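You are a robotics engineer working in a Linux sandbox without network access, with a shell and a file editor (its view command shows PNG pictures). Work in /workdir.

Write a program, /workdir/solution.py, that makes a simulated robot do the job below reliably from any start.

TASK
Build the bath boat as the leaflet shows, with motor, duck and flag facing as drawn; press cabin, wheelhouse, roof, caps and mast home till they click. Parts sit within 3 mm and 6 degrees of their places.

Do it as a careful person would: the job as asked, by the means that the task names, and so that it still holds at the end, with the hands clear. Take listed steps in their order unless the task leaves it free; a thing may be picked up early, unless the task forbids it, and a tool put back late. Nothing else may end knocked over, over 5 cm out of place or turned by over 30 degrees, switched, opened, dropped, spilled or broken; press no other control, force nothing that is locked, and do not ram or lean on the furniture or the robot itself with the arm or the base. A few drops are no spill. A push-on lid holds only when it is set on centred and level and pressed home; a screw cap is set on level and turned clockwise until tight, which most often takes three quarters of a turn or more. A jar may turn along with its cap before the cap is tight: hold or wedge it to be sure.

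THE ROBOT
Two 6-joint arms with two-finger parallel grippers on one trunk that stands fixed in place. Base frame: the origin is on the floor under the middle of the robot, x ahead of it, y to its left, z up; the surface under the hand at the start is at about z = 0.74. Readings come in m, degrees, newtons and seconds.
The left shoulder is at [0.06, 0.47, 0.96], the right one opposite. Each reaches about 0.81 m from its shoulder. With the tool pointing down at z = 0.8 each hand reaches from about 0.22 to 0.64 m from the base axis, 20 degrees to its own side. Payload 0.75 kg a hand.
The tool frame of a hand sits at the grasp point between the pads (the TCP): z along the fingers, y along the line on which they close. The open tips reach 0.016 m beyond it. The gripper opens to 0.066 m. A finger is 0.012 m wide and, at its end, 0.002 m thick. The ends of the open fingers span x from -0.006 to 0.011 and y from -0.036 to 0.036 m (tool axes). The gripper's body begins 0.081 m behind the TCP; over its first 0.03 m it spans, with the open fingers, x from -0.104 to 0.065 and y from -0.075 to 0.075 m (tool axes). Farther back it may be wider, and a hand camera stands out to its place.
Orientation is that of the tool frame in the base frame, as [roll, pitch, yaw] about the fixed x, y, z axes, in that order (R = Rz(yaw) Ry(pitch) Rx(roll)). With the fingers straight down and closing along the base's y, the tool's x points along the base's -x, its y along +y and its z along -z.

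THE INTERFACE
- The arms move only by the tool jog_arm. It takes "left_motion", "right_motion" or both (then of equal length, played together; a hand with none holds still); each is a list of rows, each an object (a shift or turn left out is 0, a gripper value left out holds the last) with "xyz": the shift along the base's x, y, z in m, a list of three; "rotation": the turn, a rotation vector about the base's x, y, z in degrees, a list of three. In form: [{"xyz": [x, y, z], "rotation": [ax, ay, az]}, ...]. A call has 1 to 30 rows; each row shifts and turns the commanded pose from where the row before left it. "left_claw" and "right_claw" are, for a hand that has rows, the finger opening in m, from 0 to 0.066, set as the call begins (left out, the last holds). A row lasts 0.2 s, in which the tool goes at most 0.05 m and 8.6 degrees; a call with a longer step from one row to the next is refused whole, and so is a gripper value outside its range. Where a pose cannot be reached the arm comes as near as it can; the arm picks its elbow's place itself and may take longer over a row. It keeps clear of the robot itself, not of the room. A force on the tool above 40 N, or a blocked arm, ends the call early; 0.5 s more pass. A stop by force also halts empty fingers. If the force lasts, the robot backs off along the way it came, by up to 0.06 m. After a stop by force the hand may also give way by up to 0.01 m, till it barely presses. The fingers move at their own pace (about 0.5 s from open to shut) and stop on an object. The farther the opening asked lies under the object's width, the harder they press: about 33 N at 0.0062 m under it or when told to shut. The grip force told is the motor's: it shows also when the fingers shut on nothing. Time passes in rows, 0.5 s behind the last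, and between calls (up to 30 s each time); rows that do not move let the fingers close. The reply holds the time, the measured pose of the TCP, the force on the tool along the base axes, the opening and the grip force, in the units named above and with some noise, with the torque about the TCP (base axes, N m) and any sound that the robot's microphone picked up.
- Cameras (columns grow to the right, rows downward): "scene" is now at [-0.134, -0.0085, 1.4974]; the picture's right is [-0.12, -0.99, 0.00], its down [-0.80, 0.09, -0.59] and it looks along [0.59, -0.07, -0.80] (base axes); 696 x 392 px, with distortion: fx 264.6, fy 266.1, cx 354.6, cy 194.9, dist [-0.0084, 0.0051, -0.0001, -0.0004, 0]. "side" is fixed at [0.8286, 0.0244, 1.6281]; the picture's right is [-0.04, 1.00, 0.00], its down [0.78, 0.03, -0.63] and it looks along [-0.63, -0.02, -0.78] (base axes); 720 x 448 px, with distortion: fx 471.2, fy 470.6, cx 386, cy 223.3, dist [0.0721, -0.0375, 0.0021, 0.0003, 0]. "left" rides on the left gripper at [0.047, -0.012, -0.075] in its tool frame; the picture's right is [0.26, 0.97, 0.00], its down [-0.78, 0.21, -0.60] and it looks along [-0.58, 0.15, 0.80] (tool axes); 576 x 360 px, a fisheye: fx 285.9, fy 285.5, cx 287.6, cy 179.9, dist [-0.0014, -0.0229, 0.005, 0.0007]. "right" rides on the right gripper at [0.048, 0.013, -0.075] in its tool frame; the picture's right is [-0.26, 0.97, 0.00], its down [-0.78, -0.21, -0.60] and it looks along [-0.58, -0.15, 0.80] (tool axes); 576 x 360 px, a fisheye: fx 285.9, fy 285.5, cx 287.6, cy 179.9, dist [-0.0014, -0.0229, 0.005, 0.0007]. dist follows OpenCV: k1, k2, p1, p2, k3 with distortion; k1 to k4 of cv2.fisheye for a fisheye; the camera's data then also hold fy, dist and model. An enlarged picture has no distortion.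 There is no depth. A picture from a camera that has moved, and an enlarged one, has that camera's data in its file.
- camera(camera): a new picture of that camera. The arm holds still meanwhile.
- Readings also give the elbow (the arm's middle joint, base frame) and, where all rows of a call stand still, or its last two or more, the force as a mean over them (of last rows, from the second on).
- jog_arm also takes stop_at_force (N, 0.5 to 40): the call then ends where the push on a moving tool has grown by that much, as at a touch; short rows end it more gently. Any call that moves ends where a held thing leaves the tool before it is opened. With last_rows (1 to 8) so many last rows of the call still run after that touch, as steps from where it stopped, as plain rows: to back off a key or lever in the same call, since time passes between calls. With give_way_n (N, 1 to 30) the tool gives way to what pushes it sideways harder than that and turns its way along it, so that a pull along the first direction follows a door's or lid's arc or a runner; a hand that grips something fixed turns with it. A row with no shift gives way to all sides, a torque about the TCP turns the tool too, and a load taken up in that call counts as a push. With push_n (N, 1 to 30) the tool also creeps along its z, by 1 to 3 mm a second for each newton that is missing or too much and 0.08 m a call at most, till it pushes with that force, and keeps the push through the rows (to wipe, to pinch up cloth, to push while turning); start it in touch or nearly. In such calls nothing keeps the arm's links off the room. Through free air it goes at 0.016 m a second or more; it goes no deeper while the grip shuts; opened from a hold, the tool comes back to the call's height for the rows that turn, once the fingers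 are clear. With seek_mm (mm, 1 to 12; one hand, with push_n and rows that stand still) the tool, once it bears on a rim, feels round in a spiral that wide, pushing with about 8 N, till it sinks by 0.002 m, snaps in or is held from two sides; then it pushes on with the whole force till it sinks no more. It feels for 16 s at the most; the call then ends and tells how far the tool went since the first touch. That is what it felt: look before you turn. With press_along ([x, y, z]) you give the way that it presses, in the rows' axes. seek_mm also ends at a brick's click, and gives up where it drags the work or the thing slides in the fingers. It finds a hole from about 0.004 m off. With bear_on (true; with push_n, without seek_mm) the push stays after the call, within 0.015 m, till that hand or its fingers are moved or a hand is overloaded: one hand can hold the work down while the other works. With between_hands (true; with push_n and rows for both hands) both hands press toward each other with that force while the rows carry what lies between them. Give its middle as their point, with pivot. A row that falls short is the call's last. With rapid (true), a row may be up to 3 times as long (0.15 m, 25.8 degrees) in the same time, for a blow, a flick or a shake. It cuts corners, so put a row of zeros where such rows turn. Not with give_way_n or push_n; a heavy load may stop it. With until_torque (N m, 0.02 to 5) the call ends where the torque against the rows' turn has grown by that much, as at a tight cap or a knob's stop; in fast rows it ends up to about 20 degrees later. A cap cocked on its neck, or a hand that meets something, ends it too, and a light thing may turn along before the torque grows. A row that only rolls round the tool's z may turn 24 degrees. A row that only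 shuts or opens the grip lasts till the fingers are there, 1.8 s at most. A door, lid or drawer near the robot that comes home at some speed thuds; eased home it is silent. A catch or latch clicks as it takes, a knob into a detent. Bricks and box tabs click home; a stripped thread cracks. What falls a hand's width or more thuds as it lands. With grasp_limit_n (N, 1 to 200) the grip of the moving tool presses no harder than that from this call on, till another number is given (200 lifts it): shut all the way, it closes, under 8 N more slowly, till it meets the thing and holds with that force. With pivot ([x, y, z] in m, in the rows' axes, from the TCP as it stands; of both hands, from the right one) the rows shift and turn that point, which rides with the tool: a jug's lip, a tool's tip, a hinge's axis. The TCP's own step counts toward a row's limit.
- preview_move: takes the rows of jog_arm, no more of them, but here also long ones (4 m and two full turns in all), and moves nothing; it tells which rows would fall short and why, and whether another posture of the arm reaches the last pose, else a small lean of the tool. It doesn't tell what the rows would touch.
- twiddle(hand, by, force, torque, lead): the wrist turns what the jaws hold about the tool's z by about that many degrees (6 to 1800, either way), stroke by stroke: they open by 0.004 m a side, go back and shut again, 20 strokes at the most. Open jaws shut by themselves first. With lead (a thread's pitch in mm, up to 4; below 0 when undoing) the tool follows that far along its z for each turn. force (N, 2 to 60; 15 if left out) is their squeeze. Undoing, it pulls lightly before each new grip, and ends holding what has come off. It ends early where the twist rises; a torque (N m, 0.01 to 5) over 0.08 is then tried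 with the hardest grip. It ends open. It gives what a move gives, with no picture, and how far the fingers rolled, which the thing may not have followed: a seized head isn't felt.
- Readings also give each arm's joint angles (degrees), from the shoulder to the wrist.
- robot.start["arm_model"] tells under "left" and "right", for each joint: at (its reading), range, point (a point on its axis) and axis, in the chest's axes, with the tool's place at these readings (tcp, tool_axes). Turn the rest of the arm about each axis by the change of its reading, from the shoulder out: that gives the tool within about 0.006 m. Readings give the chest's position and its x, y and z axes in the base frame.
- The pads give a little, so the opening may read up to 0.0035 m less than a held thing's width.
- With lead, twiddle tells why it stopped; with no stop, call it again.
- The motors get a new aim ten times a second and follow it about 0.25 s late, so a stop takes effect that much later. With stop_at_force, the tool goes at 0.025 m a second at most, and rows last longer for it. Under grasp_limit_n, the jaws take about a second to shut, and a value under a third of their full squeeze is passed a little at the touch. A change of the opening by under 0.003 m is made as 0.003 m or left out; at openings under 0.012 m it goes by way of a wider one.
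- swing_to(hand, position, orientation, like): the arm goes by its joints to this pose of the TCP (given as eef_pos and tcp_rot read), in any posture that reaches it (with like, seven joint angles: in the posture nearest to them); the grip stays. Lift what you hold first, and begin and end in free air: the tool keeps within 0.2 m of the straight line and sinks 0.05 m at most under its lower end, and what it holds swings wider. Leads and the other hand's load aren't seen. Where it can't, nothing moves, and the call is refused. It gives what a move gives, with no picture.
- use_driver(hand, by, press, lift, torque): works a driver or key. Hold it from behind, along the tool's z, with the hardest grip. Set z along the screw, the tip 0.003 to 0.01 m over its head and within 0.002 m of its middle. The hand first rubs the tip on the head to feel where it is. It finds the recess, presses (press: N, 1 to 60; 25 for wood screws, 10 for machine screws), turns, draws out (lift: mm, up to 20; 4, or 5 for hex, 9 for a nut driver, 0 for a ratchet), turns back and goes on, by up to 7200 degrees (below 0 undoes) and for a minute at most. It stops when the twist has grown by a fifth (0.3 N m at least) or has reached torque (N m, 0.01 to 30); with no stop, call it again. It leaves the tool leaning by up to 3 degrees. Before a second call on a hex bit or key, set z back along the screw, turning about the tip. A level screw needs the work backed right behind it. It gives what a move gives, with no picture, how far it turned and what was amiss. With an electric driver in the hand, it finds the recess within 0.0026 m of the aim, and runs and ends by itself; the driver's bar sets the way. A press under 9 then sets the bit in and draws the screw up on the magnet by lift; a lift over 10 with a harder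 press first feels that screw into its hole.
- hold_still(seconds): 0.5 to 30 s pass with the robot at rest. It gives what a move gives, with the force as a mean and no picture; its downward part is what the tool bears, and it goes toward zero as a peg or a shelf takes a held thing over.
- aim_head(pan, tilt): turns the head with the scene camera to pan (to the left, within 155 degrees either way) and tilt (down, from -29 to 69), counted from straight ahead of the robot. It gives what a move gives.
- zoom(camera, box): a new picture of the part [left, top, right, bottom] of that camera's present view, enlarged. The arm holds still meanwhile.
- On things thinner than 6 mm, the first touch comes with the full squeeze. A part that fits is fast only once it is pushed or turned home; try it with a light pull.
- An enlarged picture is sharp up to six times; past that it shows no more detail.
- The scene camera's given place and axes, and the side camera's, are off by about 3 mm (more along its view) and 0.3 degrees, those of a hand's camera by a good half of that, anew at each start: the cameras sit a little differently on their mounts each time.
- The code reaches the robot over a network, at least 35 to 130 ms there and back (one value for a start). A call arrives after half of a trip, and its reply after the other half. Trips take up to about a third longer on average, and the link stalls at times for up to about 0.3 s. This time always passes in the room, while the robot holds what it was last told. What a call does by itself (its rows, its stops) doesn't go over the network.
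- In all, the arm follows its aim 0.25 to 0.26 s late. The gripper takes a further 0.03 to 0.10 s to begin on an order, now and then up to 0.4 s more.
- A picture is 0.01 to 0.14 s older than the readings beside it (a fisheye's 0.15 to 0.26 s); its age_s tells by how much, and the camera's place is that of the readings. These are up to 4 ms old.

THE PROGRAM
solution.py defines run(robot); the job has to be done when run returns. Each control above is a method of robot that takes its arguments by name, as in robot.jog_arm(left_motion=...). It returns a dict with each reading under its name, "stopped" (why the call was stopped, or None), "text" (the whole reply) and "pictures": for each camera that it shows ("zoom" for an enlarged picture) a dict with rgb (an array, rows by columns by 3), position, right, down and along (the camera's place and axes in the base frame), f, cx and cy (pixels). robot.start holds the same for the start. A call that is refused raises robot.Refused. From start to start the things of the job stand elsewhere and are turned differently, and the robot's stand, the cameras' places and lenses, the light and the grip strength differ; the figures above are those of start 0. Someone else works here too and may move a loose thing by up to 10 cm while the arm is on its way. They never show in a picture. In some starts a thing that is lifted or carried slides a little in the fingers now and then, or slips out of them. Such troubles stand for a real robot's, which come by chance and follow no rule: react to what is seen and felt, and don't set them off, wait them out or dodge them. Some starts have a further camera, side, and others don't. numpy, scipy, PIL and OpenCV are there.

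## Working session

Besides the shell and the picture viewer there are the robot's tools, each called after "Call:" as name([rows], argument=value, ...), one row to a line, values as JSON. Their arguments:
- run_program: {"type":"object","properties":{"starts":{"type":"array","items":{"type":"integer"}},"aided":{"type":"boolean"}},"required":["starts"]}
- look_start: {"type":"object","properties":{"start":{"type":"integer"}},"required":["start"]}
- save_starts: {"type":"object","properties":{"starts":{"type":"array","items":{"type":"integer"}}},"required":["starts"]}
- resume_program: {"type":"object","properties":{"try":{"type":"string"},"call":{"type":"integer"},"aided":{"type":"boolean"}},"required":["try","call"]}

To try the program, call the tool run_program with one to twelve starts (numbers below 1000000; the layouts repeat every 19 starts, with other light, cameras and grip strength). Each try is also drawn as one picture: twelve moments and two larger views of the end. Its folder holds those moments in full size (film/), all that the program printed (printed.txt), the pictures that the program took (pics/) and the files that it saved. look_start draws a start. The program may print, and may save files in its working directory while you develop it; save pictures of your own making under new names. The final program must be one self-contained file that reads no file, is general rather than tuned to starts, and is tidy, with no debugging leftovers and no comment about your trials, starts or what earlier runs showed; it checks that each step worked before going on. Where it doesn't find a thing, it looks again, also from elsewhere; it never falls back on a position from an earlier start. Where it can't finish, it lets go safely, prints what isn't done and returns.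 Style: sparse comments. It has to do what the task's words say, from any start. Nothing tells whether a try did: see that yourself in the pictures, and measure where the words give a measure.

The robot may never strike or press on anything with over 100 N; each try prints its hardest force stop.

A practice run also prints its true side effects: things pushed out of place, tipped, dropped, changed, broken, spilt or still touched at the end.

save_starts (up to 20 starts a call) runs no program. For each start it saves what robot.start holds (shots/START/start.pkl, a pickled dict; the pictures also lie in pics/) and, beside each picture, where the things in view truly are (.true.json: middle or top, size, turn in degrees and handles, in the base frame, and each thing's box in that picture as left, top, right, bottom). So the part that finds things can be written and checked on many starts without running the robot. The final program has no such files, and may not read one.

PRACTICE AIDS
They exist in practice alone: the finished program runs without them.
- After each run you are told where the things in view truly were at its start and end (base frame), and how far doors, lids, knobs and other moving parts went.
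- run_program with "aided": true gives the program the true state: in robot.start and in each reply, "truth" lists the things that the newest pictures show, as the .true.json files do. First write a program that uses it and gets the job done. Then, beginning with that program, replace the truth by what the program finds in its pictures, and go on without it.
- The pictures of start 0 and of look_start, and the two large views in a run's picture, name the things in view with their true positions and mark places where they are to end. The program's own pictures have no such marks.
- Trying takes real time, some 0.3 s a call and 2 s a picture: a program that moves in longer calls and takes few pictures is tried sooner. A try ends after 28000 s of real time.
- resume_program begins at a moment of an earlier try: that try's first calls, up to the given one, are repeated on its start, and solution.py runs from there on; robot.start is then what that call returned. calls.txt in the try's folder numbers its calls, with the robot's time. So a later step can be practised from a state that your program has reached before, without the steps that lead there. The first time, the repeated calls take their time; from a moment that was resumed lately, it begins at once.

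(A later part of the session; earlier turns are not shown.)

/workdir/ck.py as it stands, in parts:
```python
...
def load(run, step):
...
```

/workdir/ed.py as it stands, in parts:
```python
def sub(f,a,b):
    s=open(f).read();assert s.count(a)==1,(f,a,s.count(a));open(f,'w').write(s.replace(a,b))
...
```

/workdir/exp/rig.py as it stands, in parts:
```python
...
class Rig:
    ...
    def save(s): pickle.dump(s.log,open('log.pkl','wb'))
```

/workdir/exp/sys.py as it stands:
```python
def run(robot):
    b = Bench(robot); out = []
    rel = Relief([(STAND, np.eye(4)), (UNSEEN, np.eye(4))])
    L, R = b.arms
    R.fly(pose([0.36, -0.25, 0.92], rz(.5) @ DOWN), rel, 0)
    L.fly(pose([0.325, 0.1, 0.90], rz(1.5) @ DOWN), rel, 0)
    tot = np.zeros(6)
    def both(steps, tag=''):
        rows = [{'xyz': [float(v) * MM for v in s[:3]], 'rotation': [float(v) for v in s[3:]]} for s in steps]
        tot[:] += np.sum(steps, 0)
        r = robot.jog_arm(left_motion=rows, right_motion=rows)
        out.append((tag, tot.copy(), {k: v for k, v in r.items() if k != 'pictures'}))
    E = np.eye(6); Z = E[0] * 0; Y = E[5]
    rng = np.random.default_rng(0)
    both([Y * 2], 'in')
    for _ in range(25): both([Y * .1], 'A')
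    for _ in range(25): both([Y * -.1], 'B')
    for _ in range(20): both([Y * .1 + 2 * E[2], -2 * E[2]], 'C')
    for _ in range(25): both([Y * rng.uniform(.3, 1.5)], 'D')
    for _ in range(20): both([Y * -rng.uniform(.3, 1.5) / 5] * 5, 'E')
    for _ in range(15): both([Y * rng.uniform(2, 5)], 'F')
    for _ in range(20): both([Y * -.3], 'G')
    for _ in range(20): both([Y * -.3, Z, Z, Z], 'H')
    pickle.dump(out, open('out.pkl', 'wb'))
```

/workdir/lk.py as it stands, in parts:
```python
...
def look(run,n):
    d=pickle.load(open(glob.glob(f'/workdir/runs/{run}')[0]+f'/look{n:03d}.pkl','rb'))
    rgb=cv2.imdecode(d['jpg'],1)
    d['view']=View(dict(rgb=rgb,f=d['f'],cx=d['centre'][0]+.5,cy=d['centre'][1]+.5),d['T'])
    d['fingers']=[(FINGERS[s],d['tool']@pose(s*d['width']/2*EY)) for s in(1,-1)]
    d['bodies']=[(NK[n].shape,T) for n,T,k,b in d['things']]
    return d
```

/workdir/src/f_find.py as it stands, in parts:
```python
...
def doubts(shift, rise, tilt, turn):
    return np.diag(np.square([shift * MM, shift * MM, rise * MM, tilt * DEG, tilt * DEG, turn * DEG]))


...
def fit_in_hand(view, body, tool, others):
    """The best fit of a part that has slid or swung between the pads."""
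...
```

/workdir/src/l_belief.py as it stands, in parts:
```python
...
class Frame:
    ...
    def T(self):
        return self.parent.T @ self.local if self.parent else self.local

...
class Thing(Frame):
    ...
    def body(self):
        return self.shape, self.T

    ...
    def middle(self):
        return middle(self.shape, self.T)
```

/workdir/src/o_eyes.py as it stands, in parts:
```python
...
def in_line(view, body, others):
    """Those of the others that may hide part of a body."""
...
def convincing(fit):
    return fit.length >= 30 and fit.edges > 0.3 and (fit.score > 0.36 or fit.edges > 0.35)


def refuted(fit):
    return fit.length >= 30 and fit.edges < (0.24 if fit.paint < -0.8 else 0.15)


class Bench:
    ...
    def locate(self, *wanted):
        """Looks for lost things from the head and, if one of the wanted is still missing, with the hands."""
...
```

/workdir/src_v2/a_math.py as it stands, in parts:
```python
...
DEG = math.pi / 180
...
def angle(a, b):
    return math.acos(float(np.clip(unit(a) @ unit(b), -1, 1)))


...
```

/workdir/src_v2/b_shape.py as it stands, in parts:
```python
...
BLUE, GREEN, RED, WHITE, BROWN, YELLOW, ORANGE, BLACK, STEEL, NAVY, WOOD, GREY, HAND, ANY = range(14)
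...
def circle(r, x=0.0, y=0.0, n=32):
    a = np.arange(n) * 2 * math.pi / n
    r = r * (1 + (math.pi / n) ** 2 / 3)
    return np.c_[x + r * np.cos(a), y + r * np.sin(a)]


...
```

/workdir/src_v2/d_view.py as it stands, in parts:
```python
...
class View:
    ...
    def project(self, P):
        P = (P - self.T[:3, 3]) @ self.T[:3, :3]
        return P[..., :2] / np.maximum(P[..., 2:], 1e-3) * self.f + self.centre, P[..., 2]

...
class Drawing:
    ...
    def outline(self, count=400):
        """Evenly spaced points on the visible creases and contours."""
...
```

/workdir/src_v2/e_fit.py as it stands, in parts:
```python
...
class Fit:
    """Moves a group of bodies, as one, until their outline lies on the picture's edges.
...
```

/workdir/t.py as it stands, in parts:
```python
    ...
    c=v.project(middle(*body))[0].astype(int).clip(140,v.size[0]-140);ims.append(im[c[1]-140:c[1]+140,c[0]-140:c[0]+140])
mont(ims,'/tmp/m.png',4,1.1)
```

```bash
cd /workdir && cat src/e_fit.py src/f_find.py src/c_colour.py; cat hooks.py exp/all.py mk.sh
```

```text
def edge_candidates(view, uv, across, reach, colours=None, keep=4):
    """The likeliest edges along each point's normal: their offsets in pixels and their weights."""
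    steps = np.arange(-reach - 3, reach + 4, dtype=float)
    line = uv[:, None] + across[:, None] * steps[:, None]
    side = across[:, None, ::-1] * [1.3, -1.3]
    a, b = view.sample(view.smooth, line + side), view.sample(view.smooth, line - side)
    profile = (a + b + view.sample(view.smooth, line)) / 3
    rise = np.linalg.norm(profile[:, 2:] - profile[:, :-2], axis=2) / 2
    drift = np.linalg.norm((a - b)[:, 1:-1], axis=2) / 2.6
    before, here, after = rise[:, 1:-3], rise[:, 2:-2], rise[:, 3:-1]
    floor = 2.2 * view.noise() + 0.5
    weight = here ** 2 / (here ** 2 + floor ** 2) * (here / (here + 6)) ** 0.5
    weight *= (here ** 2 / (here ** 2 + drift[:, 2:-2] ** 2 + 1e-6)) ** 4
    weight *= (here >= before) & (here > after) & view.holds(line[:, 3:-3], 1)
    if colours is not None:
        weight *= colour_agreement(view, line, colours)
    offset = steps[3:-3] + 0.5 * (before - after) / np.minimum(before - 2 * here + after, -1e-6)
    best = np.argsort(-weight, 1)[:, :keep]
    weight = np.take_along_axis(weight, best, 1)
    return np.where(weight > 0, np.take_along_axis(offset, best, 1), 0), weight


def sensitivity(view, P, uv, z, across, pivot):
    """Pixels along each normal per shift and turn of the bodies about the pivot."""
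    n = np.c_[across, -(across * (uv - view.centre)).sum(1) / view.f] * (view.f / z)[:, None]
    n = n @ view.T[:3, :3].T
    return np.c_[n, np.cross(P - pivot, n)]


def best_shift(view, bodies, others, reach):
    """The shift in the picture, within reach pixels, at which edges and paints suit these bodies best.

    Returns its score and the bodies turned about the camera to lie there."""
    drawing = Drawing(view, bodies + others, len(bodies), 70)
    outline = drawing.outline(90)
    if len(outline.P) < 15:
        return -9.0, bodies
    _, uv, _, across = outline.locate(view)
    spots, paints = drawing.inside(70)
    steps = np.arange(-reach, reach + 1)

    def around(image, uv):
        x, y = (np.clip(np.round(uv[:, k, None]).astype(int) + steps, 0, view.size[k] - 1) for k in (0, 1))
        return image.take(y[:, :, None] * view.size[0] + x[:, None, :])

    doubled = (across[:, 0] - 1j * across[:, 1]) ** 2
    score = np.einsum("nyx,n->yx", around(view.grain(), uv), doubled.astype(np.complex64)).real / len(uv)
    score += PAINT_WEIGHT * colour_odds().take(around(view.bins(), spots) + paints[:, None, None] * BINS ** 3).mean(0)
    y, x = np.unravel_index(score.argmax(), score.shape)
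    M = about(view.T[:3, 3] / MM, align(view.ray(uv.mean(0)), view.ray(uv.mean(0) + steps[[x, y]])))
    return float(score.max()), [(s, M @ T) for s, T in bodies]


class Fit:
    """Moves a group of bodies, as one, until their outline lies on the picture's edges.

    doubt is how far off they may be: a covariance of three shifts and three turns about the first one's middle."""

    def __init__(self, view, bodies, doubt, others=(), reach=8, guess=None, count=300):
        self.start, self.others = bodies, list(others)
        self.pivot = middle(*bodies[0])
        self.prior = np.linalg.inv(doubt)
        self.change, self.information = np.zeros(6), np.zeros((6, 6))
        self.edges, self.paint, self.length = 0.0, -4.0, 0
        if guess is not None:
            shape, T = bodies[0]
            self.change = np.r_[middle(shape, guess) - self.pivot, gap(T, guess)[3:]]
        rounds = [(view.reduced(k), 5, count // 2) for k in (8, 4, 4, 2) if reach > 3.5 * k]
        rounds += [(view, r, count) for r in (6, 3)[reach < 5:]]
        if all(self.step(*r) for r in rounds):
            spots, paints = self.drawing.inside(1500)
            self.paint = float(colour_odds()[paints, view.bins()[spots[:, 1], spots[:, 0]]].mean())

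    @property
    def score(self):
        return self.edges + PAINT_WEIGHT * self.paint

    @property
    def bodies(self):
        M = pose(self.pivot + self.change[:3], rot(self.change[3:])) @ pose(-self.pivot)
        return [(s, M @ T) for s, T in self.start]

    @property
    def T(self):
        return self.bodies[0][1]

    def step(self, view, reach, count):
        self.drawing = Drawing(view, self.bodies + self.others, len(self.start), 130 if reach > 4 else 260)
        self.outline = o = self.drawing.outline(count)
        self.length = len(o.P)
        if self.length < 12:
            self.edges = 0.0
            return False
        P, uv, z, across = o.locate(view)
        offset, weight = edge_candidates(view, uv, across, reach, o.colours)
        J = sensitivity(view, P, uv, z, across, self.pivot + self.change[:3])
        trust = np.where(o.alone.all(1), 1.0, 0.5) * min(1.0, 60 / len(P))
        x = np.zeros(6)
        for blur in np.geomspace(reach * 0.55, max(0.6, reach * 0.13), 9):
            near = weight * np.exp(-0.5 * ((offset - (J @ x)[:, None]) / blur) ** 2)
            total = near.sum(1) + 1e-9
            target = (near * offset).sum(1) / total
            w = trust * total / (total + 0.12) / blur ** 2
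            self.information = J.T @ (J * w[:, None])
            x = np.linalg.solve(self.information + self.prior, J.T @ (w * target) - self.prior @ self.change)
        self.change = np.r_[self.change[:3] + x[:3], rotvec(rot(x[3:]) @ rot(self.change[3:]))]
        self.J, self.weights, self.residual = J, w, target - J @ x
        matched = (weight * np.exp(-0.5 * ((offset - (J @ x)[:, None]) / 0.9) ** 2)).max(1)
        plain = np.where(o.colours[:, 0] == o.colours[:, 1], 0.5, 1.0) * trust
        self.edges = float(matched @ plain / plain.sum())
        return True


# ---------------------------------------------------------------- finding things

TABLE = 0.74
BOARD_TOP = TABLE + 0.008
FLAT = [kind.shape for kind in (*BOARDS, TRAY)]


def doubts(shift, rise, tilt, turn):
    return np.diag(np.square([shift * MM, shift * MM, rise * MM, tilt * DEG, tilt * DEG, turn * DEG]))


def region(x0, x1, y0, y1):
    return lambda P: (P[..., 0] > x0) & (P[..., 0] < x1) & (P[..., 1] > y0) & (P[..., 1] < y1)


def ground(P, bodies, grown=0.0):
    """The height of the table, or of a board on it, under these points."""
    z = np.full(P.shape[:-1], TABLE)
    for shape, T in bodies:
        if shape in FLAT:
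            z[np.all(np.abs(apply(inv(T), P)[..., :2]) < shape.high[:2] + grown, -1)] = BOARD_TOP
    return z


def grounded(view, shape, T, others):
    """The pose slid along its line of sight until it touches what is under it."""
    sight = middle(shape, T) - view.T[:3, 3]
    for _ in range(2):
        P = apply(T, shape.convex)
        T = shifted(T, sight * (ground(P, others, -0.003) - P[:, 2]).max() / min(sight[2], -0.2 * norm(sight)))
    return T


def likely_places(view, kind, others, allowed, count):
    """Spots on the table where there is much of the kind's paint and edges that nothing known explains."""
    pixel = view.project(view.on_plane(view.size / 2, TABLE))[1] / view.f
    size = np.cbrt(np.prod(kind.shape.high - kind.shape.low) * max(1.0, kind.shape.radius / 0.05))
    small = view.reduced(np.clip(size / pixel / 14, 1, 8))
    grid = np.dstack(np.meshgrid(*(np.arange(n) for n in small.size)))
    places = small.on_plane(grid, TABLE + 0.015)
    covered, lined = np.zeros((2, *grid.shape[:2]), np.uint8)
    for shape, T in others:
        uv = small.project(apply(T, shape.points))[0].clip(-5000, 5000).round().astype(np.int32)
        cv2.polylines(lined, list(uv[shape.quads]), True, 1, 6)
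        for quad in uv[shape.quads] if shape not in FLAT[:2] else ():
            cv2.fillConvexPoly(covered, quad, 1)
    free = allowed(places) & (cv2.dilate(covered, np.ones((3, 3))) == 0)
    width = size / pixel * small.f / view.f
    paint = np.maximum(colour_odds()[kind.paint][small.bins()], 0) * free
    interest = cv2.GaussianBlur(paint, (0, 0), width * 0.35)
    if kind.shape.radius < 0.1:
        interest *= cv2.GaussianBlur(np.abs(small.grain()) ** 4 * (free & (lined == 0)), (0, 0), width * 0.35)
    peaks = np.flatnonzero((interest == cv2.dilate(interest, np.ones((int(width * 0.7) | 1,) * 2))) & (interest > 0.01))
    return places.reshape(-1, 3)[peaks[np.argsort(-interest.ravel()[peaks])[:count]]]


def lying_poses(kind, place, others):
    shape = kind.shape
    round_it = level(circle(0.025, n=16), 0)
    slope = ground(place + round_it, others) @ np.cross(round_it, EZ)
    leans = [rot(unit(slope) * a * DEG) for a in (0, 15, 30)[:3 if norm(slope) > 1e-6 and shape.radius < 0.03 else 1]]
    for down in kind.rests:
        upright = abs(down[2]) > 0.99
        yaws = np.arange(0, 359 / (kind.folds if upright else 1), 6 if shape.radius > 0.1 else 15)
        for yaw, lean in itertools.product(yaws if kind.grips else range(-12, 13, 3), leans if upright else leans[:1]):
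            R = lean @ rz(yaw * DEG) @ align(down, -EZ)
            height = -((shape.convex - shape.middle) @ R[2]).min()
            yield pose([*place[:2], TABLE + 0.004 + height] - R @ shape.middle, R)


def best_of(view, fit, rivals, doubt, margin=0.0):
    """The fit, or that of a rival pose if the picture clearly prefers it."""
    fits = [fit] + [Fit(view, [(fit.start[0][0], T)], doubt, fit.others, 6) for T in rivals]
    return max(fits, key=lambda f: f.edges + 0.6 * f.paint + margin * (f is fit))


def fit_near(view, kind, place, others):
    """The best fit of a kind, lying in any way, round a place."""
    shape = kind.shape
    radius = shape.radius * view.f / view.project(place)[1]
    hiding = [(s, T) for s, T in others if s is STAND or s in FINGERS.values()
              or (s not in FLAT and norm(middle(s, T) - place) < s.radius + 1.5 * shape.radius + 0.02)]
    if shape in FLAT:
        hiding.append((TABLE_TOP, np.eye(4)))
    small = view.reduced(radius / (45 if shape.radius > 0.1 else 32 if shape.radius > 0.04 else 20))
    guesses = sorted((best_shift(small, [(shape, T)], hiding, 19) for T in lying_poses(kind, place, others)), key=lambda g: -g[0])
    doubt = doubts(20, 6, 0.6, 15) if shape.radius > 0.1 else doubts(20, 2, 15, 15)

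    def fitted(T, reach, count):
        return Fit(view, [(shape, grounded(view, shape, T, others))], doubt, hiding, reach, count=count)

    fit = max((fitted(bodies[0][1], 3 * view.f / small.f + 3, 200) for _, bodies in guesses[:6]), key=lambda f: f.score)
    if fit.edges > 0.25:
        fit = fitted(fit.T, 8, 300)
        fit = best_of(view, fit, [fit.T @ turn for turn in kind.twins], doubt)
    return fit


def fit_in_hand(view, body, tool, others):
    """The best fit of a part that has slid or swung between the pads."""
    shape, T = body
    small = view.reduced(shape.radius * view.f / view.project(middle(*body))[1] / 30)
    pinch = apply(tool, [PINCH, 0, 0.011]) / MM
    poses = [shifted(about(pinch, rot(tool[:3, 1] * a * DEG)) @ T, tool[:3, 2] * d * MM)
             for a in range(-40, 41, 8) for d in (-6, 0, 6)]
    guesses = sorted((best_shift(small, [(shape, P)], others, 12) for P in poses), key=lambda g: -g[0])
    return max((Fit(view, bodies, doubts(3, 3, 6, 6), others, 15) for _, bodies in guesses[:6]), key=lambda f: f.score)


def apart(shape, T, others):
    centre, thinnest = middle(shape, T), (shape.high - shape.low).min()
    return all(norm(middle(s, S) - centre) > 0.012
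               and np.linalg.norm(apply(S, surface(s, 6)) - centre, axis=1).min() > min(0.35 * thinnest, 0.008)
               for s, S in others if s.radius < 0.14 and s not in FINGERS.values())


def find(view, kind, others, allowed, count=10, wrong=()):
    """The best fit of a kind among the allowed places, or None where nothing looks like it."""
    best, highest = None, -np.inf
    for place in likely_places(view, kind, others, allowed, count):
        fit = fit_near(view, kind, place, others)
        score = fit.score - 0.3 * sum(norm(middle(kind.shape, fit.T) - spot) < 0.012 for spot in wrong)
        if score > highest and apart(kind.shape, fit.T, others):
            best, highest = fit, score
            if fit.edges > 0.5 and score > 0.7:
                break
    return best


def beak_evidence(view, T, others):
    """For each turn of the duck about its axis: how well a beak there suits the picture."""
    small = view.reduced(view.f / view.project(middle(DUCK.shape, T))[1] / 2400)
    odds, evidence = colour_odds()[[ORANGE, YELLOW]][:, small.bins()], []
    for turn in DUCK_TURNS:
        drawing = Drawing(small, [(DUCK.shape, T @ turn)] + others, 1, 150)
        outline = drawing.outline(500)
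        _, uv, _, across = outline.locate(small)
        x, y = uv.round().astype(int).T
        edges = (small.grain()[y, x] * (across[:, 0] - 1j * across[:, 1]) ** 2).real - 0.3
        spots, paints = drawing.inside(3000)
        orange, yellow = odds[:, spots[:, 1], spots[:, 0]]
        evidence.append(edges @ (outline.colours == ORANGE).any(1) / max(len(uv), 100)
                        + (orange - np.maximum(yellow, 0)) @ (paints == ORANGE) / max(len(spots), 1000))
    return np.array(evidence)


# ---------------------------------------------------------------- colours

# Red, green, blue in plain light; log gloss; spread of brightness; share in deep shade.
PAINTS = {
    BLUE: (59, 101, 161, -3.6, 0.45, 0.4), GREEN: (68, 129, 61, -4.1, 0.45, 0.35),
    RED: (155, 37, 24, -4.2, 0.5, 0.5), WHITE: (202, 183, 160, -3.6, 0.5, 0.3),
    BROWN: (124, 77, 53, -4.8, 0.45, 0.2), YELLOW: (177, 127, 9, -4.3, 0.45, 0.5),
    ORANGE: (191, 96, 20, -4.0, 0.42, 0.5), BLACK: (46, 41, 37, -5.0, 0.8, 0.25),
    STEEL: (125, 115, 105, -3.6, 0.9, 0.15), NAVY: (38, 57, 73, -4.8, 0.45, 0.3),
    WOOD: (168, 122, 78, -5.5, 0.45, 0.12), GREY: (126, 116, 106, -3.9, 0.42, 0.12),
    HAND: (34, 29, 24, -6.5, 0.65, 0.45)}
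BINS = 48
PAINT_WEIGHT = 0.15


def exposure_gain(rgb):
    r, g, b = rgb[::7, ::7].reshape(-1, 3).T + 1.0
    wood = (r > 1.1 * g) & (r < 1.6 * g) & (g > 1.3 * b) & (g < 1.9 * b) & (g > 70)
    return float(np.clip(130 / np.percentile(g[wood], 70), 0.55, 1.4)) if wood.mean() > 0.1 else 1.0


def colour_bin(rgb):
    i = (np.sqrt(np.clip(rgb, 0, 255) / 255) * (BINS - 1) + 0.5).astype(np.int32)
    return (i[..., 0] * BINS + i[..., 1]) * BINS + i[..., 2]


@functools.lru_cache(None)
def colour_odds():
    """For each paint and pixel colour: log odds of that paint against the usual background."""
    chance = np.random.default_rng(1)
    n, u = chance.normal(size=(60000, 6)), chance.random((60000, 3))
    density = []
    for *rgb, gloss, wide, deep in PAINTS.values():
        shade = np.clip(1 - u[:, 0] / deep, 0, 1)
        warm = 0.6 * deep * u[:, 1] ** 3 + 0.4 * shade * u[:, 2] + 0.11 * n[:, 4]
        light = np.exp((wide * n[:, 0] - 3.5 * shade ** 2)[:, None] + 0.055 * n[:, 1:4] + np.outer(warm, [1, 0, -1.15]))
        glare = np.outer(np.exp(np.minimum(gloss + 1.3 * n[:, 5], -0.3)), [1.2, 1, 0.85])
        seen = 255 * np.minimum(((np.array(rgb) / 255) ** 2.2 + glare) * light, 1) ** (1 / 2.2)
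        counts = np.bincount(colour_bin(seen), minlength=BINS ** 3).reshape(BINS, BINS, BINS) / len(n)
        density.append((0.9 * gaussian_filter(counts, 0.7) + 0.1 * gaussian_filter(counts, 2.0)).ravel() + 1e-7)
    density = np.array(density)
    density[STEEL] += 0.25 * (density[WOOD] - density[STEEL])
    usual = 0.3 * density[WOOD] + 0.3 * density[GREY] + 0.4 * density.mean(0) + 1e-6
    odds = np.clip(np.log(density / usual), -4, 2.5)
    return np.vstack([odds, np.zeros(BINS ** 3)]).astype(np.float32)


def colour_agreement(view, line, colours):
    """How well the paints expected on the two sides suit an edge at each place of these lines."""
    bins = colour_bin(view.sample(view.smooth, line))
    odds = colour_odds()
    before, after = bins[:, :-6], bins[:, 6:]
    a, b = colours.T[:, :, None]
    right = odds[a, before] + odds[b, after]
    spill = np.where(a == b, 0, np.maximum(odds[a, after] - odds[b, after], 0)
                     + np.maximum(odds[b, before] - odds[a, before], 0))
    return 0.12 + 0.88 / (1 + np.exp(-1.2 * (np.minimum(right, 1.0) + 2.0 - 1.3 * spill)))


# ---- dev hooks
import pickle, time, traceback, os
from PIL import Image
np.set_printoptions(precision=2, suppress=True, linewidth=220)
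LOG = open("log.txt", "w")
STATE = dict(n=0, calls=0, fits=[], reply=None)
def log(*a): print(f"[{STATE['calls']}]", *a, file=LOG, flush=True)
class Proxy:
    def __init__(s, robot): s._r = robot; s.start = robot.start; s.Refused = robot.Refused
    def __getattr__(s, name):
        f = getattr(s._r, name)
        def call(**k):
            STATE['calls'] += 1
            r = f(**k); STATE['reply'] = r
            if name == 'jog_arm':
                known = ('time_s', 'left_', 'right_', 'chest', 'head pan', 'left joints', 'right joints')
                extra = [l for l in r['text'].split('\n') if not l.startswith(known)]
                if extra or r['stopped']: log('   TEXT', r['stopped'], extra)
            return r
        return call
def wrap_method(cls, name, after=None, before=None):
    old = getattr(cls, name)
    def new(self, *a, **k):
        if before: before(self, *a, **k)
        r = old(self, *a, **k)
        if after: after(self, r, *a, **k)
        return r
    setattr(cls, name, new)
def mmdeg(d): return np.round(d[:3] / MM, 1).tolist(), np.round(d[3:] / DEG, 1).tolist()
def after_follow(s, r, path, pace=0.04, touching=False):
    e = gap(s.kin.forward(path[-1]), s.kin.forward(s.tool.q))
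    log(f"  {s.name[0]} go p{np.round(s.tool.T[:3, 3], 4).tolist()} off", *mmdeg(e), 'F', np.round(s.force).astype(int).tolist(), f'w{s.width * 1000:.1f}',
        'T' * touching, 'q', np.round(s.tool.q / DEG).astype(int).tolist() if pace > .02 else ''.join('-0+'[int(round(t)) + 1] for t in s.taken))
wrap_method(Arm, 'follow', after_follow)
SENDS = []
def before_send(s, orders, **k): STATE['pre'] = (s.order, s.tool.q, s.sag, time.process_time())
def after_send(s, r, orders, **k): SENDS.append(dict(arm=s.name, call=STATE['calls'], pre=STATE['pre'], orders=np.array(orders), q=s.tool.q, force=s.force, t=STATE['reply']['time_s'], held=s.held and s.held.name, opts=k, want=STATE.pop('want', None)))
wrap_method(Arm, 'send', after_send, before_send)
wrap_method(Arm, 'follow', None, lambda s, path, pace=0.04, touching=False: STATE.update(want=(path[-1], touching, pace)))
wrap_method(Arm, 'grip', lambda s, r, w: log(f"  {s.name[0]} grip {w * 1000:.1f} -> {s.width * 1000:.1f} F", np.round(s.force).astype(int).tolist(), STATE['reply'][s.name + '_finger_force']))
def after_track(s, fit, view, camera, group, hiding, beat=0):
    if fit is None: return
    name = getattr(group[0], 'name', 'fingers')
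    STATE['fits'].append((name, fit, view.project(fit.outline.P)[0] if False else fit.outline.locate(fit.drawing.view)[1] * view.f / fit.drawing.view.f, group))
    log(f"    fit {name:12} {'ok ' if fit.taken else 'BAD'} e{fit.edges:.2f} p{fit.paint:.1f} n{fit.length} m{fit.change @ fit.prior @ fit.change:.0f}", *mmdeg(fit.change))
wrap_method(Bench, 'track', after_track)
def before_look(s, arm, *focus):
    STATE['fits'] = []; STATE['n'] += 1; log(f"  LOOK {STATE['n']} {arm.name[0]}", [t.name for t in focus])
    STATE['t0'] = time.process_time()
TRUE = {'hull': 'toy boat hull', 'motor': 'clockwork motor', 'ballast': 'ballast weight', 'paddle wheel': 'paddle wheel', 'cabin': 'boat cabin', 'deck': 'upper deck', 'duck': 'duck captain', 'wheelhouse': 'wheelhouse', 'roof': 'wheelhouse roof', 'funnel': 'boat funnel', 'cap': 'funnel cap', 'life ring': 'toy life ring', 'mast': 'flag mast'}
def after_look(s, seen, arm, *focus):
    view = s.view; view.T = arm.camera.T
    im = np.ascontiguousarray(view.rgb).copy()
    im = cv2.resize(im, None, fx=1.5, fy=1.5, interpolation=cv2.INTER_CUBIC)
    taken = {id(g[0]): f.taken for _, f, _, g in STATE['fits']}
    items = [t for t in s.things if t.known and t is not s.arms[arm is s.arms[0]].held] + arm.fingers
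    for t in items:
        if visible_share(view, [t.body], []) == 0: continue
        o = Drawing(view, [t.body] + in_line(view, t.body, [u.body for u in items if u is not t]), 1, 200).outline(120)
        col = {True: (0, 255, 0), False: (255, 0, 0), None: (0, 255, 255)}[taken.get(id(t))]
        for p in (view.project(o.P)[0] + .5) * 1.5 - .5:
            cv2.circle(im, (int(p[0] * 16), int(p[1] * 16)), 10, col, -1, cv2.LINE_AA, 4)
    cv2.putText(im, f"{STATE['n']} {arm.name} call {STATE['calls']}", (3, 16), 0, 0.6, (255, 255, 0), 2)
    Image.fromarray(im).save(f"look{STATE['n']:03d}.jpg", quality=88)
    pickle.dump(dict(T=view.T, f=view.f, centre=view.centre, arm=arm.name, width=arm.width, tool=arm.tool.T, q=arm.tool.q, call=STATE['calls'],
                     jpg=cv2.imencode('.png', view.rgb)[1], truth=STATE['reply'].get('truth'), held=arm.held and s.things.index(arm.held),
                     things=[(t.name, t.T, t.known, t.built) for t in s.things]), open(f"look{STATE['n']:03d}.pkl", 'wb'))
    tr = STATE['reply'].get('truth') or []
    for t in set(focus) & set(seen):
        c = [u for u in tr if u['name'] == TRUE[t.name]]
        H = t.relative_to(arm.tool); sd = np.sqrt(np.diag(H @ s.belief.P @ H.T))
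        u = min(c, key=lambda u: norm(u['centre'] - t.middle)) if c else None
        log(f"    = {t.name} at", np.round(t.middle, 4).tolist(), f"yaw {heading(t.T) / DEG:.1f} tilt {angle(t.T[:3, 2], EZ) / DEG:.1f} sd", *mmdeg(sd),
            *(['true', u['centre'], u['yaw'], u['tilt']] if u else []))
    if s.caution: log('    offsets', arm.tool.offsets / DEG, 'cam', *mmdeg(gap(arm.mount, arm.camera.local)), f"cpu {time.process_time() - STATE['t0']:.1f}")
wrap_method(Bench, 'look', after_look, before_look)
wrap_method(Bench, 'search', lambda s, r, view, t, *a: log('  search', t.name, t.known, np.round(t.middle, 3).tolist(), f"tilt {angle(t.T[:3, 2], EZ) / DEG:.0f}"))
wrap_method(Bench, 'find_again', lambda s, r, view, arm, t, first: log('    find_again', t.name, bool(r and r.taken)))
wrap_method(Bench, 'lose', None, lambda s, t: log('LOSE', t.name))
wrap_method(Bench, 'turn_to', None, lambda s, v, a, t, T: log('    turn_to', t.name, *mmdeg(gap(t.T, T))))
def after_overview(s, view): Image.fromarray(view.rgb).save(f"over{STATE['calls']:04d}.jpg", quality=85)
wrap_method(Bench, 'overview', after_overview)
_trouble = Trouble.__init__
def trouble_init(s, *a): log('TROUBLE', *a); _trouble(s, *a)
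Trouble.__init__ = trouble_init
def after_plan(s, m, part, seat):
    if not m: return log('NOPLAN', part.name)
    log(f"PLAN {part.name} {m.arm.name} final {m.final} cost {m.cost:.1f} lean {angle((part.T @ m.grasp)[:3, 2], -EZ) / DEG:.0f}->{angle((m.goal @ m.grasp)[:3, 2], -EZ) / DEG:.0f} w{m.width * 1000:.0f} goal", np.round(m.goal[:3, 3], 3).tolist(), 'hold' * bool(s.hold), f't {STATE["reply"]["time_s"] if "time_s" in STATE["reply"] else 0}')
if 'Builder' in globals():
    wrap_method(Builder, 'next_move', after_plan)
    wrap_method(Builder, 'pick', None, lambda s, p, m: log('PICK', p.name))
    wrap_method(Builder, 'insert', lambda s, r, p, *a: log('PUT done, snapped', p.snapped), lambda s, p, m, seat: log('PUT', p.name))
    wrap_method(Builder, 'set_down', None, lambda s, p, m: log('SETDOWN', p.name))
    wrap_method(Builder, 'let_go', None, lambda s: log('LETGO'))
    wrap_method(Builder, 'dragged', None, lambda s, pl: log('  DRAG', np.round(pl.offset / MM, 1).tolist()))
    wrap_method(Builder, 'sits', lambda s, r, p, seat: log('SITS', p.name, r, *mmdeg(s.misfit(p, seat))))
    wrap_method(Builder, 'install', lambda s, r, seat: STATE.setdefault('done', []).append(seat.kind.name))
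    wrap_method(Placing, '__init__', lambda s, r, *a: STATE.update(placing=s))
    wrap_method(Builder, 'release', None, lambda s, pl: (log(f'  RELEASE at {pl.height * 1000:.1f}'), STATE.update(placing=None)))
    def hh(s): return f"h {STATE['placing'].height * 1000:.1f}" if STATE.get('placing') and s.held else ''
    def lateral(s): return mmdeg(np.r_[STATE['placing'].offset, s.miss(*STATE['placing'].aim(0), s.tool.q)[0][3:]])
    def after_steer(s, r, goal, point=np.zeros(3), *a, **k):
        if r: log('      miss', *mmdeg(s.miss(goal, point, s.tool.q)[0]), hh(s))
    wrap_method(Arm, 'steer', after_steer)
    wrap_method(Arm, 'press', lambda s, r, f: log(f'  press {f}', np.round(s.force, 1).tolist(), hh(s), lateral(s), f'w{s.width * 1000:.1f}', 'CLICK' * s.clicked))
    wrap_method(Arm, 'shake', lambda s, r, p, f: log(f'  shake {f}', np.round(s.force).tolist(), hh(s), lateral(s), 'CLICK' * s.clicked))
    wrap_method(Builder, 'engage', lambda s, r, pl: log('  ENGAGED aside', pl.aside / MM), lambda s, pl: log(f'  ENGAGE entry {pl.entry * 1000:.1f}'))
    # checkpoints
    import io
    def singletons():
        d = {}
        for n, v in globals().items():
            if isinstance(v, (Kind, Shape, type)) : d[n] = v
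            if isinstance(v, Kind): d[n + '.shape'] = v.shape
        for i, v in enumerate(BOARDS): d[f'B{i}'] = v; d[f'B{i}.shape'] = v.shape
        return d
    def save_state(s, name):
        ids = {id(v): n for n, v in singletons().items()}; ids[id(s.robot)] = 'robot'
        class P(pickle.Pickler):
            def persistent_id(self, o): return ids.get(id(o))
        view, s.view = getattr(s, 'view', None), None
        with open(name, 'wb') as f: P(f).dump((s, STATE['calls'], STATE['n'], STATE.get('step')))
        s.view = view
    def load_state(name, robot):
        d = singletons(); d['robot'] = robot
        class U(pickle.Unpickler):
            def persistent_load(self, n): return d[n]
        s, STATE['calls'], STATE['n'], STATE['step'] = U(open(name, 'rb')).load()
        return s
    def before_install(s, seat):
        STATE['step'] = STEPS.index(seat); log(f"STEP {STATE['step']} {seat.kind.name} call {STATE['calls']}")
        try: save_state(s, f"ck{STATE['step']:02d}.pkl")
        except Exception as e: log('no checkpoint', repr(e))
    wrap_method(Builder, 'install', None, before_install)
    def after_held(s, r, arm, part, mate=None):
        if arm.held and STATE.get('placing'): log('    in hand', *mmdeg(gap(inv(s.hold.grasp), arm.held.local)), 'offset', np.round(STATE['placing'].offset / MM, 1).tolist(), f"tilt {STATE['placing'].tilt / DEG:.1f}")
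    wrap_method(Builder, 'inspect', after_held)
for extra in globals().get('MORE_HOOKS', []): extra()
_run = run
def run(robot):
    t0 = time.time()
    try: _run(Proxy(robot))
    except Exception: log(traceback.format_exc()); print(traceback.format_exc()[-700:])
    pickle.dump(SENDS, open('sends.pkl', 'wb'))
    print(f"done {len(STATE.get('done', []))} calls {STATE['calls']} looks {STATE['n']} real {time.time() - t0:.0f}s cpu {time.process_time():.0f}s")
def build(self):
    self.survey(); self.tour(); self.caution = 0; self.berth()
    for seat in STEPS:
        try: self.install(seat)
        except Trouble as t:
            print("FAILED", t)
            if self.hold or seat.kind in (CABIN, DECK): raise
Builder.build=build
#!/bin/bash
# dev build: pieces, an optional override, hooks
cd /workdir; cat src/*.py $1 hooks.py > solution.py; python -c "import ast;ast.parse(open('solution.py').read())"
```

```bash
cd /workdir && cat ck.py why2.py lg.sh; grep -v "^\[[0-9]*\]  " runs/019_start26/log.txt | head -30; for s in $(seq 19 30); do awk '/LOOK/{l=$0} /fit ballast +BAD/{print l, $0}' runs/019_start$s/log.txt | grep "ballast'" | cut -c1-120; done | head -40
```

```text
import pickle, sys, os, glob, numpy as np
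G = {'__name__': 'sol'}
src = ''.join(open(f).read() for f in sorted(glob.glob('/workdir/src/*.py')))
exec(compile(src, 'sol', 'exec'), G); globals().update({k: v for k, v in G.items() if not k.startswith('__')})
np.set_printoptions(precision=2, suppress=True, linewidth=200)
def load(run, step):
    d = {'robot': None}
    for n, v in G.items():
        d[n] = v
        if isinstance(v, Kind): d[n + '.shape'] = v.shape
    for i, v in enumerate(BOARDS): d[f'B{i}'] = v; d[f'B{i}.shape'] = v.shape
    class U(pickle.Unpickler):
        def persistent_load(self, n): return d[n]
    return U(open(f'/workdir/runs/{run}/ck{step:02d}.pkl', 'rb')).load()[0]
from ck import *
import cv2
from PIL import Image
def why(b,part,tag):
    kind=part.kind;R=b.relief(part);T0=part.T
    Gs=grasps_of(kind);T=T0@Gs.T;ok=(T[:,2,2]<-np.cos(62*DEG))&(np.abs(T[:,2,1])<np.sin(28*DEG))
    T,w,pl=T[ok],Gs.width[ok],Gs.play[ok]
    wide=(w/2+pl)[:,None,None]
    a=R.clearance(np.concatenate([placed(T,TIPS[0],TIPS[1]*x) for x in(wide,w[:,None,None]/2)],1),2)[0]>.0008
    s=R.clearance(placed(T,SHANKS[0],SHANKS[1]*wide),4)[0]>.001
    c=R.clearance(placed(T,housing_points(1)),10)[0]>.002
    p=[np.isfinite(posture_cost(arm.tool,T)) for arm in b.arms]
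    txt=f'n{len(T)} t{a.sum()} s{s.sum()} h{c.sum()} all{(a&s&c).sum()} ik{[int(x.sum()) for x in p]} {[int((x&a&s&c).sum()) for x in p]}'
    print(tag,np.round(part.middle,3),'z axis',T0[:3,2],txt)
    H=b.relief().maps[0];m=part.middle;x,y=((m[:2]-R.CORNER)/MM).astype(int)
    im=cv2.applyColorMap(np.clip((np.pad(H,200,mode='edge')[y+50:y+350,x+50:x+350]-TABLE)*3000,0,255).astype(np.uint8),cv2.COLORMAP_TURBO)[...,::-1]
    im=cv2.resize(np.ascontiguousarray(im.transpose(1,0,2)[::-1,::-1]),(400,400))
    cv2.putText(im,tag,(3,15),0,0.5,(255,255,255),1)
    return im
if __name__=='__main__':
    ims=[]
    for run,step,kind in(('019_start22',0,MOTOR),('019_start26',1,MOTOR),('019_start19',12,RING),('019_start23',13,MAST)):
        b=load(run,step);part=[t for t in b.things if t.kind is kind][0]
        ims.append(why(b,part,run+' '+kind.name))
    Image.fromarray(np.vstack([np.hstack(ims[:2]),np.hstack(ims[2:])])).save('/tmp/why.png')
#!/bin/bash
# lg.sh run from to : log lines between two calls
awk -v a=$2 -v b=$3 '{n=substr($1,2)+0; if(n>=a&&n<=b)print}' /workdir/runs/$1/log.txt | sed -e 's/, / /g' -e 's/-0\.0\b/0/g' -e 's/\b0\.0\b/0/g' -e 's/  */ /g'
[52] PICK hull
[69] SETDOWN hull
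[83] STEP 0 motor call 83
[83] PLAN motor left final False cost 8.7 lean 0->0 w32 goal [0.448, 0.154, 0.752]  t 0
[83] PICK motor
[87] LOSE motor
[87] TROUBLE the motor is not where it was
[99] NOPLAN motor
[99] TROUBLE no way to take the motor to its place
[99] NOPLAN motor
[99] TROUBLE no way to take the motor to its place
[99] NOPLAN motor
[99] TROUBLE no way to take the motor to its place
[99] NOPLAN motor
[99] TROUBLE no way to take the motor to its place
[99] NOPLAN motor
[99] TROUBLE no way to take the motor to its place
[99] NOPLAN motor
[99] TROUBLE no way to take the motor to its place
[99] NOPLAN motor
[99] TROUBLE no way to take the motor to its place
[99] NOPLAN motor
[99] TROUBLE no way to take the motor to its place
[99] NOPLAN motor
[99] TROUBLE no way to take the motor to its place
[99] TROUBLE the motor is not in place (no way to take the motor to its place)
[99] STEP 1 ballast call 99
[99] PLAN ballast left final True cost 0.8 lean 1->0 w22 goal [0.311, -0.016, 0.754]  t 0
[99] SITS ballast False [-160.5, 217.6, -5.8] [0.7, 0.2, 0.0]
[99] PICK ballast
[160]   LOOK 24 l ['ballast', 'hull'] [161]     fit ballast      BAD e0.10 p-0.9 n300 m4 [-0.5, 0.2, 1.4] [-2.1, 0.3, -0
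[160]   LOOK 24 l ['ballast', 'hull'] [161]     fit ballast      BAD e0.14 p0.1 n300 m11 [9.0, 6.1, 4.4] [10.7, -7.3, 0.
[163]   LOOK 25 l ['ballast', 'hull'] [164]     fit ballast      BAD e0.10 p-0.9 n300 m6 [-0.7, -0.2, 2.6] [-2.0, -0.3, 
[163]   LOOK 25 l ['ballast', 'hull'] [164]     fit ballast      BAD e0.15 p-0.4 n300 m2 [1.8, 1.7, 4.2] [1.2, -3.0, -0.
[166]   LOOK 26 l ['ballast', 'hull'] [167]     fit ballast      BAD e0.12 p-1.0 n300 m6 [-0.8, -0.6, 2.6] [-3.1, -0.0, 
[166]   LOOK 26 l ['ballast', 'hull'] [167]     fit ballast      BAD e0.29 p-0.4 n300 m4 [0.0, 0.0, 7.6] [4.1, -7.6, -0.
[179]   LOOK 27 l ['ballast', 'hull'] [180]     fit ballast      BAD e0.33 p-0.2 n300 m19 [-0.3, -0.4, 3.9] [1.6, -11.9,
[134]   LOOK 19 l ['ballast', 'hull'] [135]     fit ballast      BAD e0.35 p-1.4 n300 m1 [-0.3, 0.4, -0.6] [-0.1, -0.1, 
[134]   LOOK 19 l ['ballast', 'hull'] [135]     fit ballast      BAD e0.35 p-1.4 n300 m0 [-0.3, 0.4, -0.7] [-0.1, -0.0, 
[137]   LOOK 20 l ['ballast', 'hull'] [138]     fit ballast      BAD e0.33 p-1.4 n300 m1 [-0.2, 0.4, -0.8] [-0.1, 0.0, -
[137]   LOOK 20 l ['ballast', 'hull'] [138]     fit ballast      BAD e0.31 p-1.6 n300 m0 [-1.9, 1.0, 1.1] [1.6, 2.9, 0.0
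[163]   LOOK 26 l ['ballast', 'hull'] [164]     fit ballast      BAD e0.34 p-1.1 n300 m1 [-0.4, -0.1, 0.9] [0.2, 1.3, -0
[163]   LOOK 26 l ['ballast', 'hull'] [164]     fit ballast      BAD e0.33 p-1.1 n300 m0 [-0.5, -0.1, 1.0] [0.2, 1.3, -0
[239]   LOOK 38 l ['ballast', 'hull'] [240]     fit ballast      BAD e0.16 p-1.1 n300 m5 [-0.4, -0.2, 0.9] [-2.5, -3.9, 
[239]   LOOK 38 l ['ballast', 'hull'] [240]     fit ballast      BAD e0.09 p-1.3 n300 m5 [-2.4, 0.8, 7.6] [2.3, -2.1, 0.
[247]   LOOK 39 l ['ballast', 'hull'] [248]     fit ballast      BAD e0.22 p0.7 n300 m6 [-0.2, -0.3, 2.0] [-1.8, 4.2, -0
[299]   LOOK 45 l ['ballast', 'hull'] [300]     fit ballast      BAD e0.28 p-1.8 n300 m1 [0.5, 0.3, -0.1] [0.2, 0.1, 0.0
[299]   LOOK 45 l ['ballast', 'hull'] [300]     fit ballast      BAD e0.28 p-1.8 n300 m0 [0.6, 0.3, -0.2] [0.2, 0.1, 0.0
[302]   LOOK 46 l ['ballast', 'hull'] [303]     fit ballast      BAD e0.29 p-1.8 n300 m0 [0.4, 0.2, -0.1] [0.3, 0.3, 0.0
[302]   LOOK 46 l ['ballast', 'hull'] [303]     fit ballast      BAD e0.28 p-1.8 n300 m0 [0.4, 0.3, -0.1] [0.3, 0.2, -0.
[305]   LOOK 47 l ['ballast', 'hull'] [306]     fit ballast      BAD e0.33 p-1.7 n300 m0 [0.4, 0.2, 0.1] [0.1, 0.0, 0.0]
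[305]   LOOK 47 l ['ballast', 'hull'] [306]     fit ballast      BAD e0.35 p-1.7 n300 m0 [0.4, 0.2, 0.2] [0.1, -0.1, 0.0
[117]   LOOK 19 l ['ballast', 'hull'] [118]     fit ballast      BAD e0.30 p-1.3 n300 m1 [-0.1, 0.3, 0.7] [-0.4, 0.9, -0
[117]   LOOK 19 l ['ballast', 'hull'] [118]     fit ballast      BAD e0.31 p-1.3 n300 m0 [-0.1, 0.4, 0.9] [-0.5, 0.9, -0
[120]   LOOK 20 l ['ballast', 'hull'] [121]     fit ballast      BAD e0.33 p-1.3 n300 m1 [-0.1, 0.4, 0.6] [-0.3, 0.9, 0.
[120]   LOOK 20 l ['ballast', 'hull'] [121]     fit ballast      BAD e0.27 p-1.5 n300 m2 [-2.7, 1.6, 4.3] [1.8, 5.1, 0.1
[123]   LOOK 21 l ['ballast', 'hull'] [124]     fit ballast      BAD e0.31 p-1.3 n300 m0 [-0.0, 0.3, 0.5] [-0.2, 0.9, 0.
[123]   LOOK 21 l ['ballast', 'hull'] [124]     fit ballast      BAD e0.26 p-1.6 n300 m2 [-3.0, 2.0, 4.5] [3.0, 5.4, 0.2
[241]   LOOK 40 l ['ballast', 'hull'] [242]     fit ballast      BAD e0.22 p-1.0 n300 m2 [-0.9, -0.3, 0.4] [-0.4, 1.0, -
[241]   LOOK 40 l ['ballast', 'hull'] [242]     fit ballast      BAD e0.23 p-1.1 n300 m0 [-0.9, -0.3, 0.4] [-0.3, 1.0, -
[244]   LOOK 41 l ['ballast', 'hull'] [245]     fit ballast      BAD e0.32 p-1.1 n300 m1 [-0.9, -0.3, 0.3] [-0.4, 0.9, -
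[244]   LOOK 41 l ['ballast', 'hull'] [245]     fit ballast      BAD e0.32 p-1.1 n300 m0 [-0.9, -0.3, 0.4] [-0.4, 0.9, -
[247]   LOOK 42 l ['ballast', 'hull'] [248]     fit ballast      BAD e0.31 p-1.1 n300 m1 [-0.8, -0.4, 0.3] [-0.7, 0.8, -
[247]   LOOK 42 l ['ballast', 'hull'] [248]     fit ballast      BAD e0.32 p-1.3 n300 m1 [-2.0, -1.6, 2.1] [-2.6, 3.3, -
[138]   LOOK 23 l ['ballast'] [139]     fit ballast      BAD e0.17 p0.2 n300 m4 [2.2, 6.2, -2.4] [-2.4, 9.1, 0.6]
[138]   LOOK 23 l ['ballast'] [139]     fit ballast      BAD e0.16 p-0.1 n300 m3 [4.0, -5.7, 5.1] [0.3, 5.9, -3.0]
[163]   LOOK 25 l ['ballast', 'hull'] [164]     fit ballast      BAD e0.27 p-1.0 n300 m11 [0.4, -1.4, -2.1] [5.0, 2.6, -
[163]   LOOK 25 l ['ballast', 'hull'] [164]     fit ballast      BAD e0.31 p-1.0 n300 m1 [0.7, -1.6, -2.5] [5.1, 4.3, -0
[166]   LOOK 26 l ['ballast', 'hull'] [167]     fit ballast      BAD e0.27 p-1.3 n300 m8 [0.3, -1.1, -1.8] [5.0, 2.1, -0
[166]   LOOK 26 l ['ballast', 'hull'] [167]     fit ballast      BAD e0.06 p-0.1 n300 m11 [3.1, -11.0, 7.7] [-1.4, -2.1,
```

```bash
cd /workdir && cat lk.py; ls -t /tmp/*.py | head -5; cat $(ls -t /tmp/*.py | head -1)
```

```text
from dev import *
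NK={k.name:k for k in KINDS.values()}
def look(run,n):
    d=pickle.load(open(glob.glob(f'/workdir/runs/{run}')[0]+f'/look{n:03d}.pkl','rb'))
    rgb=cv2.imdecode(d['jpg'],1)
    d['view']=View(dict(rgb=rgb,f=d['f'],cx=d['centre'][0]+.5,cy=d['centre'][1]+.5),d['T'])
    d['fingers']=[(FINGERS[s],d['tool']@pose(s*d['width']/2*EY)) for s in(1,-1)]
    d['bodies']=[(NK[n].shape,T) for n,T,k,b in d['things']]
    return d
/tmp/q.py
import pickle,numpy as np
o=pickle.load(open('runs/018_start0/out.pkl','rb'))
DEG=np.pi/180
def sim(t,p):
    x=t[:,0].copy(); out=[]
    for k in range(t.shape[1]):
        x=np.clip(x,t[:,k]-p,t[:,k]+p); out.append(x)
    return np.array(out).T
for h in('left','right'):
    d=[r for r in o if h=='right' or r[0] in 'ABCDE']
    cmd=np.array([r[1][5] for r in d]); y=np.unwrap(np.array([r[2][h+'_tcp_rot'][2] for r in d])*DEG)/DEG
    base=np.mean(y-cmd); print(h,'base',base,d[0][2][h+'_tcp_rot'])
    dl=np.arange(-1.5,1.5,.02)[:,None]; psi=(base+dl+cmd)*DEG
    def fit(t):
        best=(9,)
        for p in(.1,.15,.2,.25,.3):
            e=sim(t,p)-y; s=e.std(1); k=s.argmin()
            if s[k]<best[0]: best=(round(s[k],3),p,round(float(dl[k,0]),2))
        return best
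    print(' none',fit(psi/DEG))
    def un(a): return (psi+((a-psi+np.pi)%(2*np.pi)-np.pi))/DEG
    r=lambda v,Q:np.round(v/Q)*Q
    for name,f,Qs in (('matrix',lambda Q:un(np.arctan2(r(np.sin(psi),Q),r(np.cos(psi),Q))),np.arange(.004,.0125,.00004)),
                   ('quat',lambda Q:un(2*np.arctan2(r(np.sin(psi/2),Q),r(np.cos(psi/2),Q))),np.arange(.002,.0125,.00002)),
                   ('euler',lambda Q:r(psi,Q)/DEG,np.arange(.004,.0125,.00002))):
        res=sorted((fit(f(Q)),round(Q,5)) for Q in Qs)
        print(' ',name,[(tuple(map(float,a)),float(b)) for a,b in res[:3]])
```

```bash
cd /workdir && export OMP_NUM_THREADS=1 OPENBLAS_NUM_THREADS=1 && cat ed.py && python - <<'E'
from ed import *
sub('src/c_colour.py',"    density[STEEL] += 0.25 * (density[WOOD] - density[STEEL])\n","    density[STEEL] = 0.72 * density[STEEL] + 0.24 * density[WOOD] + 0.04 * density[BLUE]\n")
E
cat > inhand.py <<'E'
from lk import *
import sys
from PIL import Image
cases=[]
for f in sorted(glob.glob('runs/019_start*/look*.pkl')):
    d=pickle.load(open(f,'rb'))
    if d['held'] and d['things'][d['held']][0]=='ballast': cases.append((f.split('/')[1],int(f[-7:-4])))
print(len(cases))
ims=[]
for run,n in cases:
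    d=look(run,n);v=d['view'];body=d['bodies'][d['held']]
    others=in_line(v,body,d['fingers']+[b for i,b in enumerate(d['bodies']) if i!=d['held']])
    f0=Fit(v,[body],doubts(1,1,2,2),others,6)
    s=f'{run[-2:]}:{n} e{f0.edges:.2f} p{f0.paint:.1f} {"ok" if convincing(f0) else "REF" if refuted(f0) else "--"}'
    if not convincing(f0):
        f=fit_in_hand(v,body,d['tool'],others); s+=f' | e{f.edges:.2f} p{f.paint:.1f} turn {angle(f.T[:3,2],body[1][:3,2])/DEG:.0f}'
        im=cv2.resize(v.rgb,None,fx=2,fy=2)
        for ff,c in((f0,(255,0,0)),(f,(0,255,0))):
            for p in v.project(ff.outline.locate(ff.drawing.view)[0])[0][::3]: cv2.circle(im,(int(p[0]*2),int(p[1]*2)),1,c,-1)
        u=(v.project(middle(*body))[0]*2).astype(int); im=np.pad(im,((220,220),(220,220),(0,0)))[u[1]:u[1]+440,u[0]:u[0]+440]
        im=cv2.resize(im,(300,300));cv2.putText(im,s,(2,12),0,.36,(255,255,0),1);ims.append(im)
        print(s)
ims=ims[:15]+[np.zeros((300,300,3),np.uint8)]*(15-len(ims[:15]))
Image.fromarray(np.vstack([np.hstack(ims[i:i+5]) for i in range(0,15,5)])).save('/tmp/m.png')
E
python inhand.py
```

```text
def sub(f,a,b):
    s=open(f).read();assert s.count(a)==1,(f,a,s.count(a));open(f,'w').write(s.replace(a,b))
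def between(f,a,b,new):
    s=open(f).read();i=s.index(a);j=s.index(b,i+1) if b else len(s);open(f,'w').write(s[:i]+new+s[j:])
64
21:24 e0.17 p0.2 -- | e0.26 p0.6 turn 15
21:25 e0.15 p0.2 REF | e0.31 p0.4 turn 9
21:26 e0.18 p0.2 -- | e0.43 p0.7 turn 11
24:38 e0.16 p-0.4 -- | e0.41 p-0.4 turn 22
24:46 e0.35 p-0.7 -- | e0.35 p-0.7 turn 0
28:40 e0.32 p0.1 -- | e0.31 p0.0 turn 1
```

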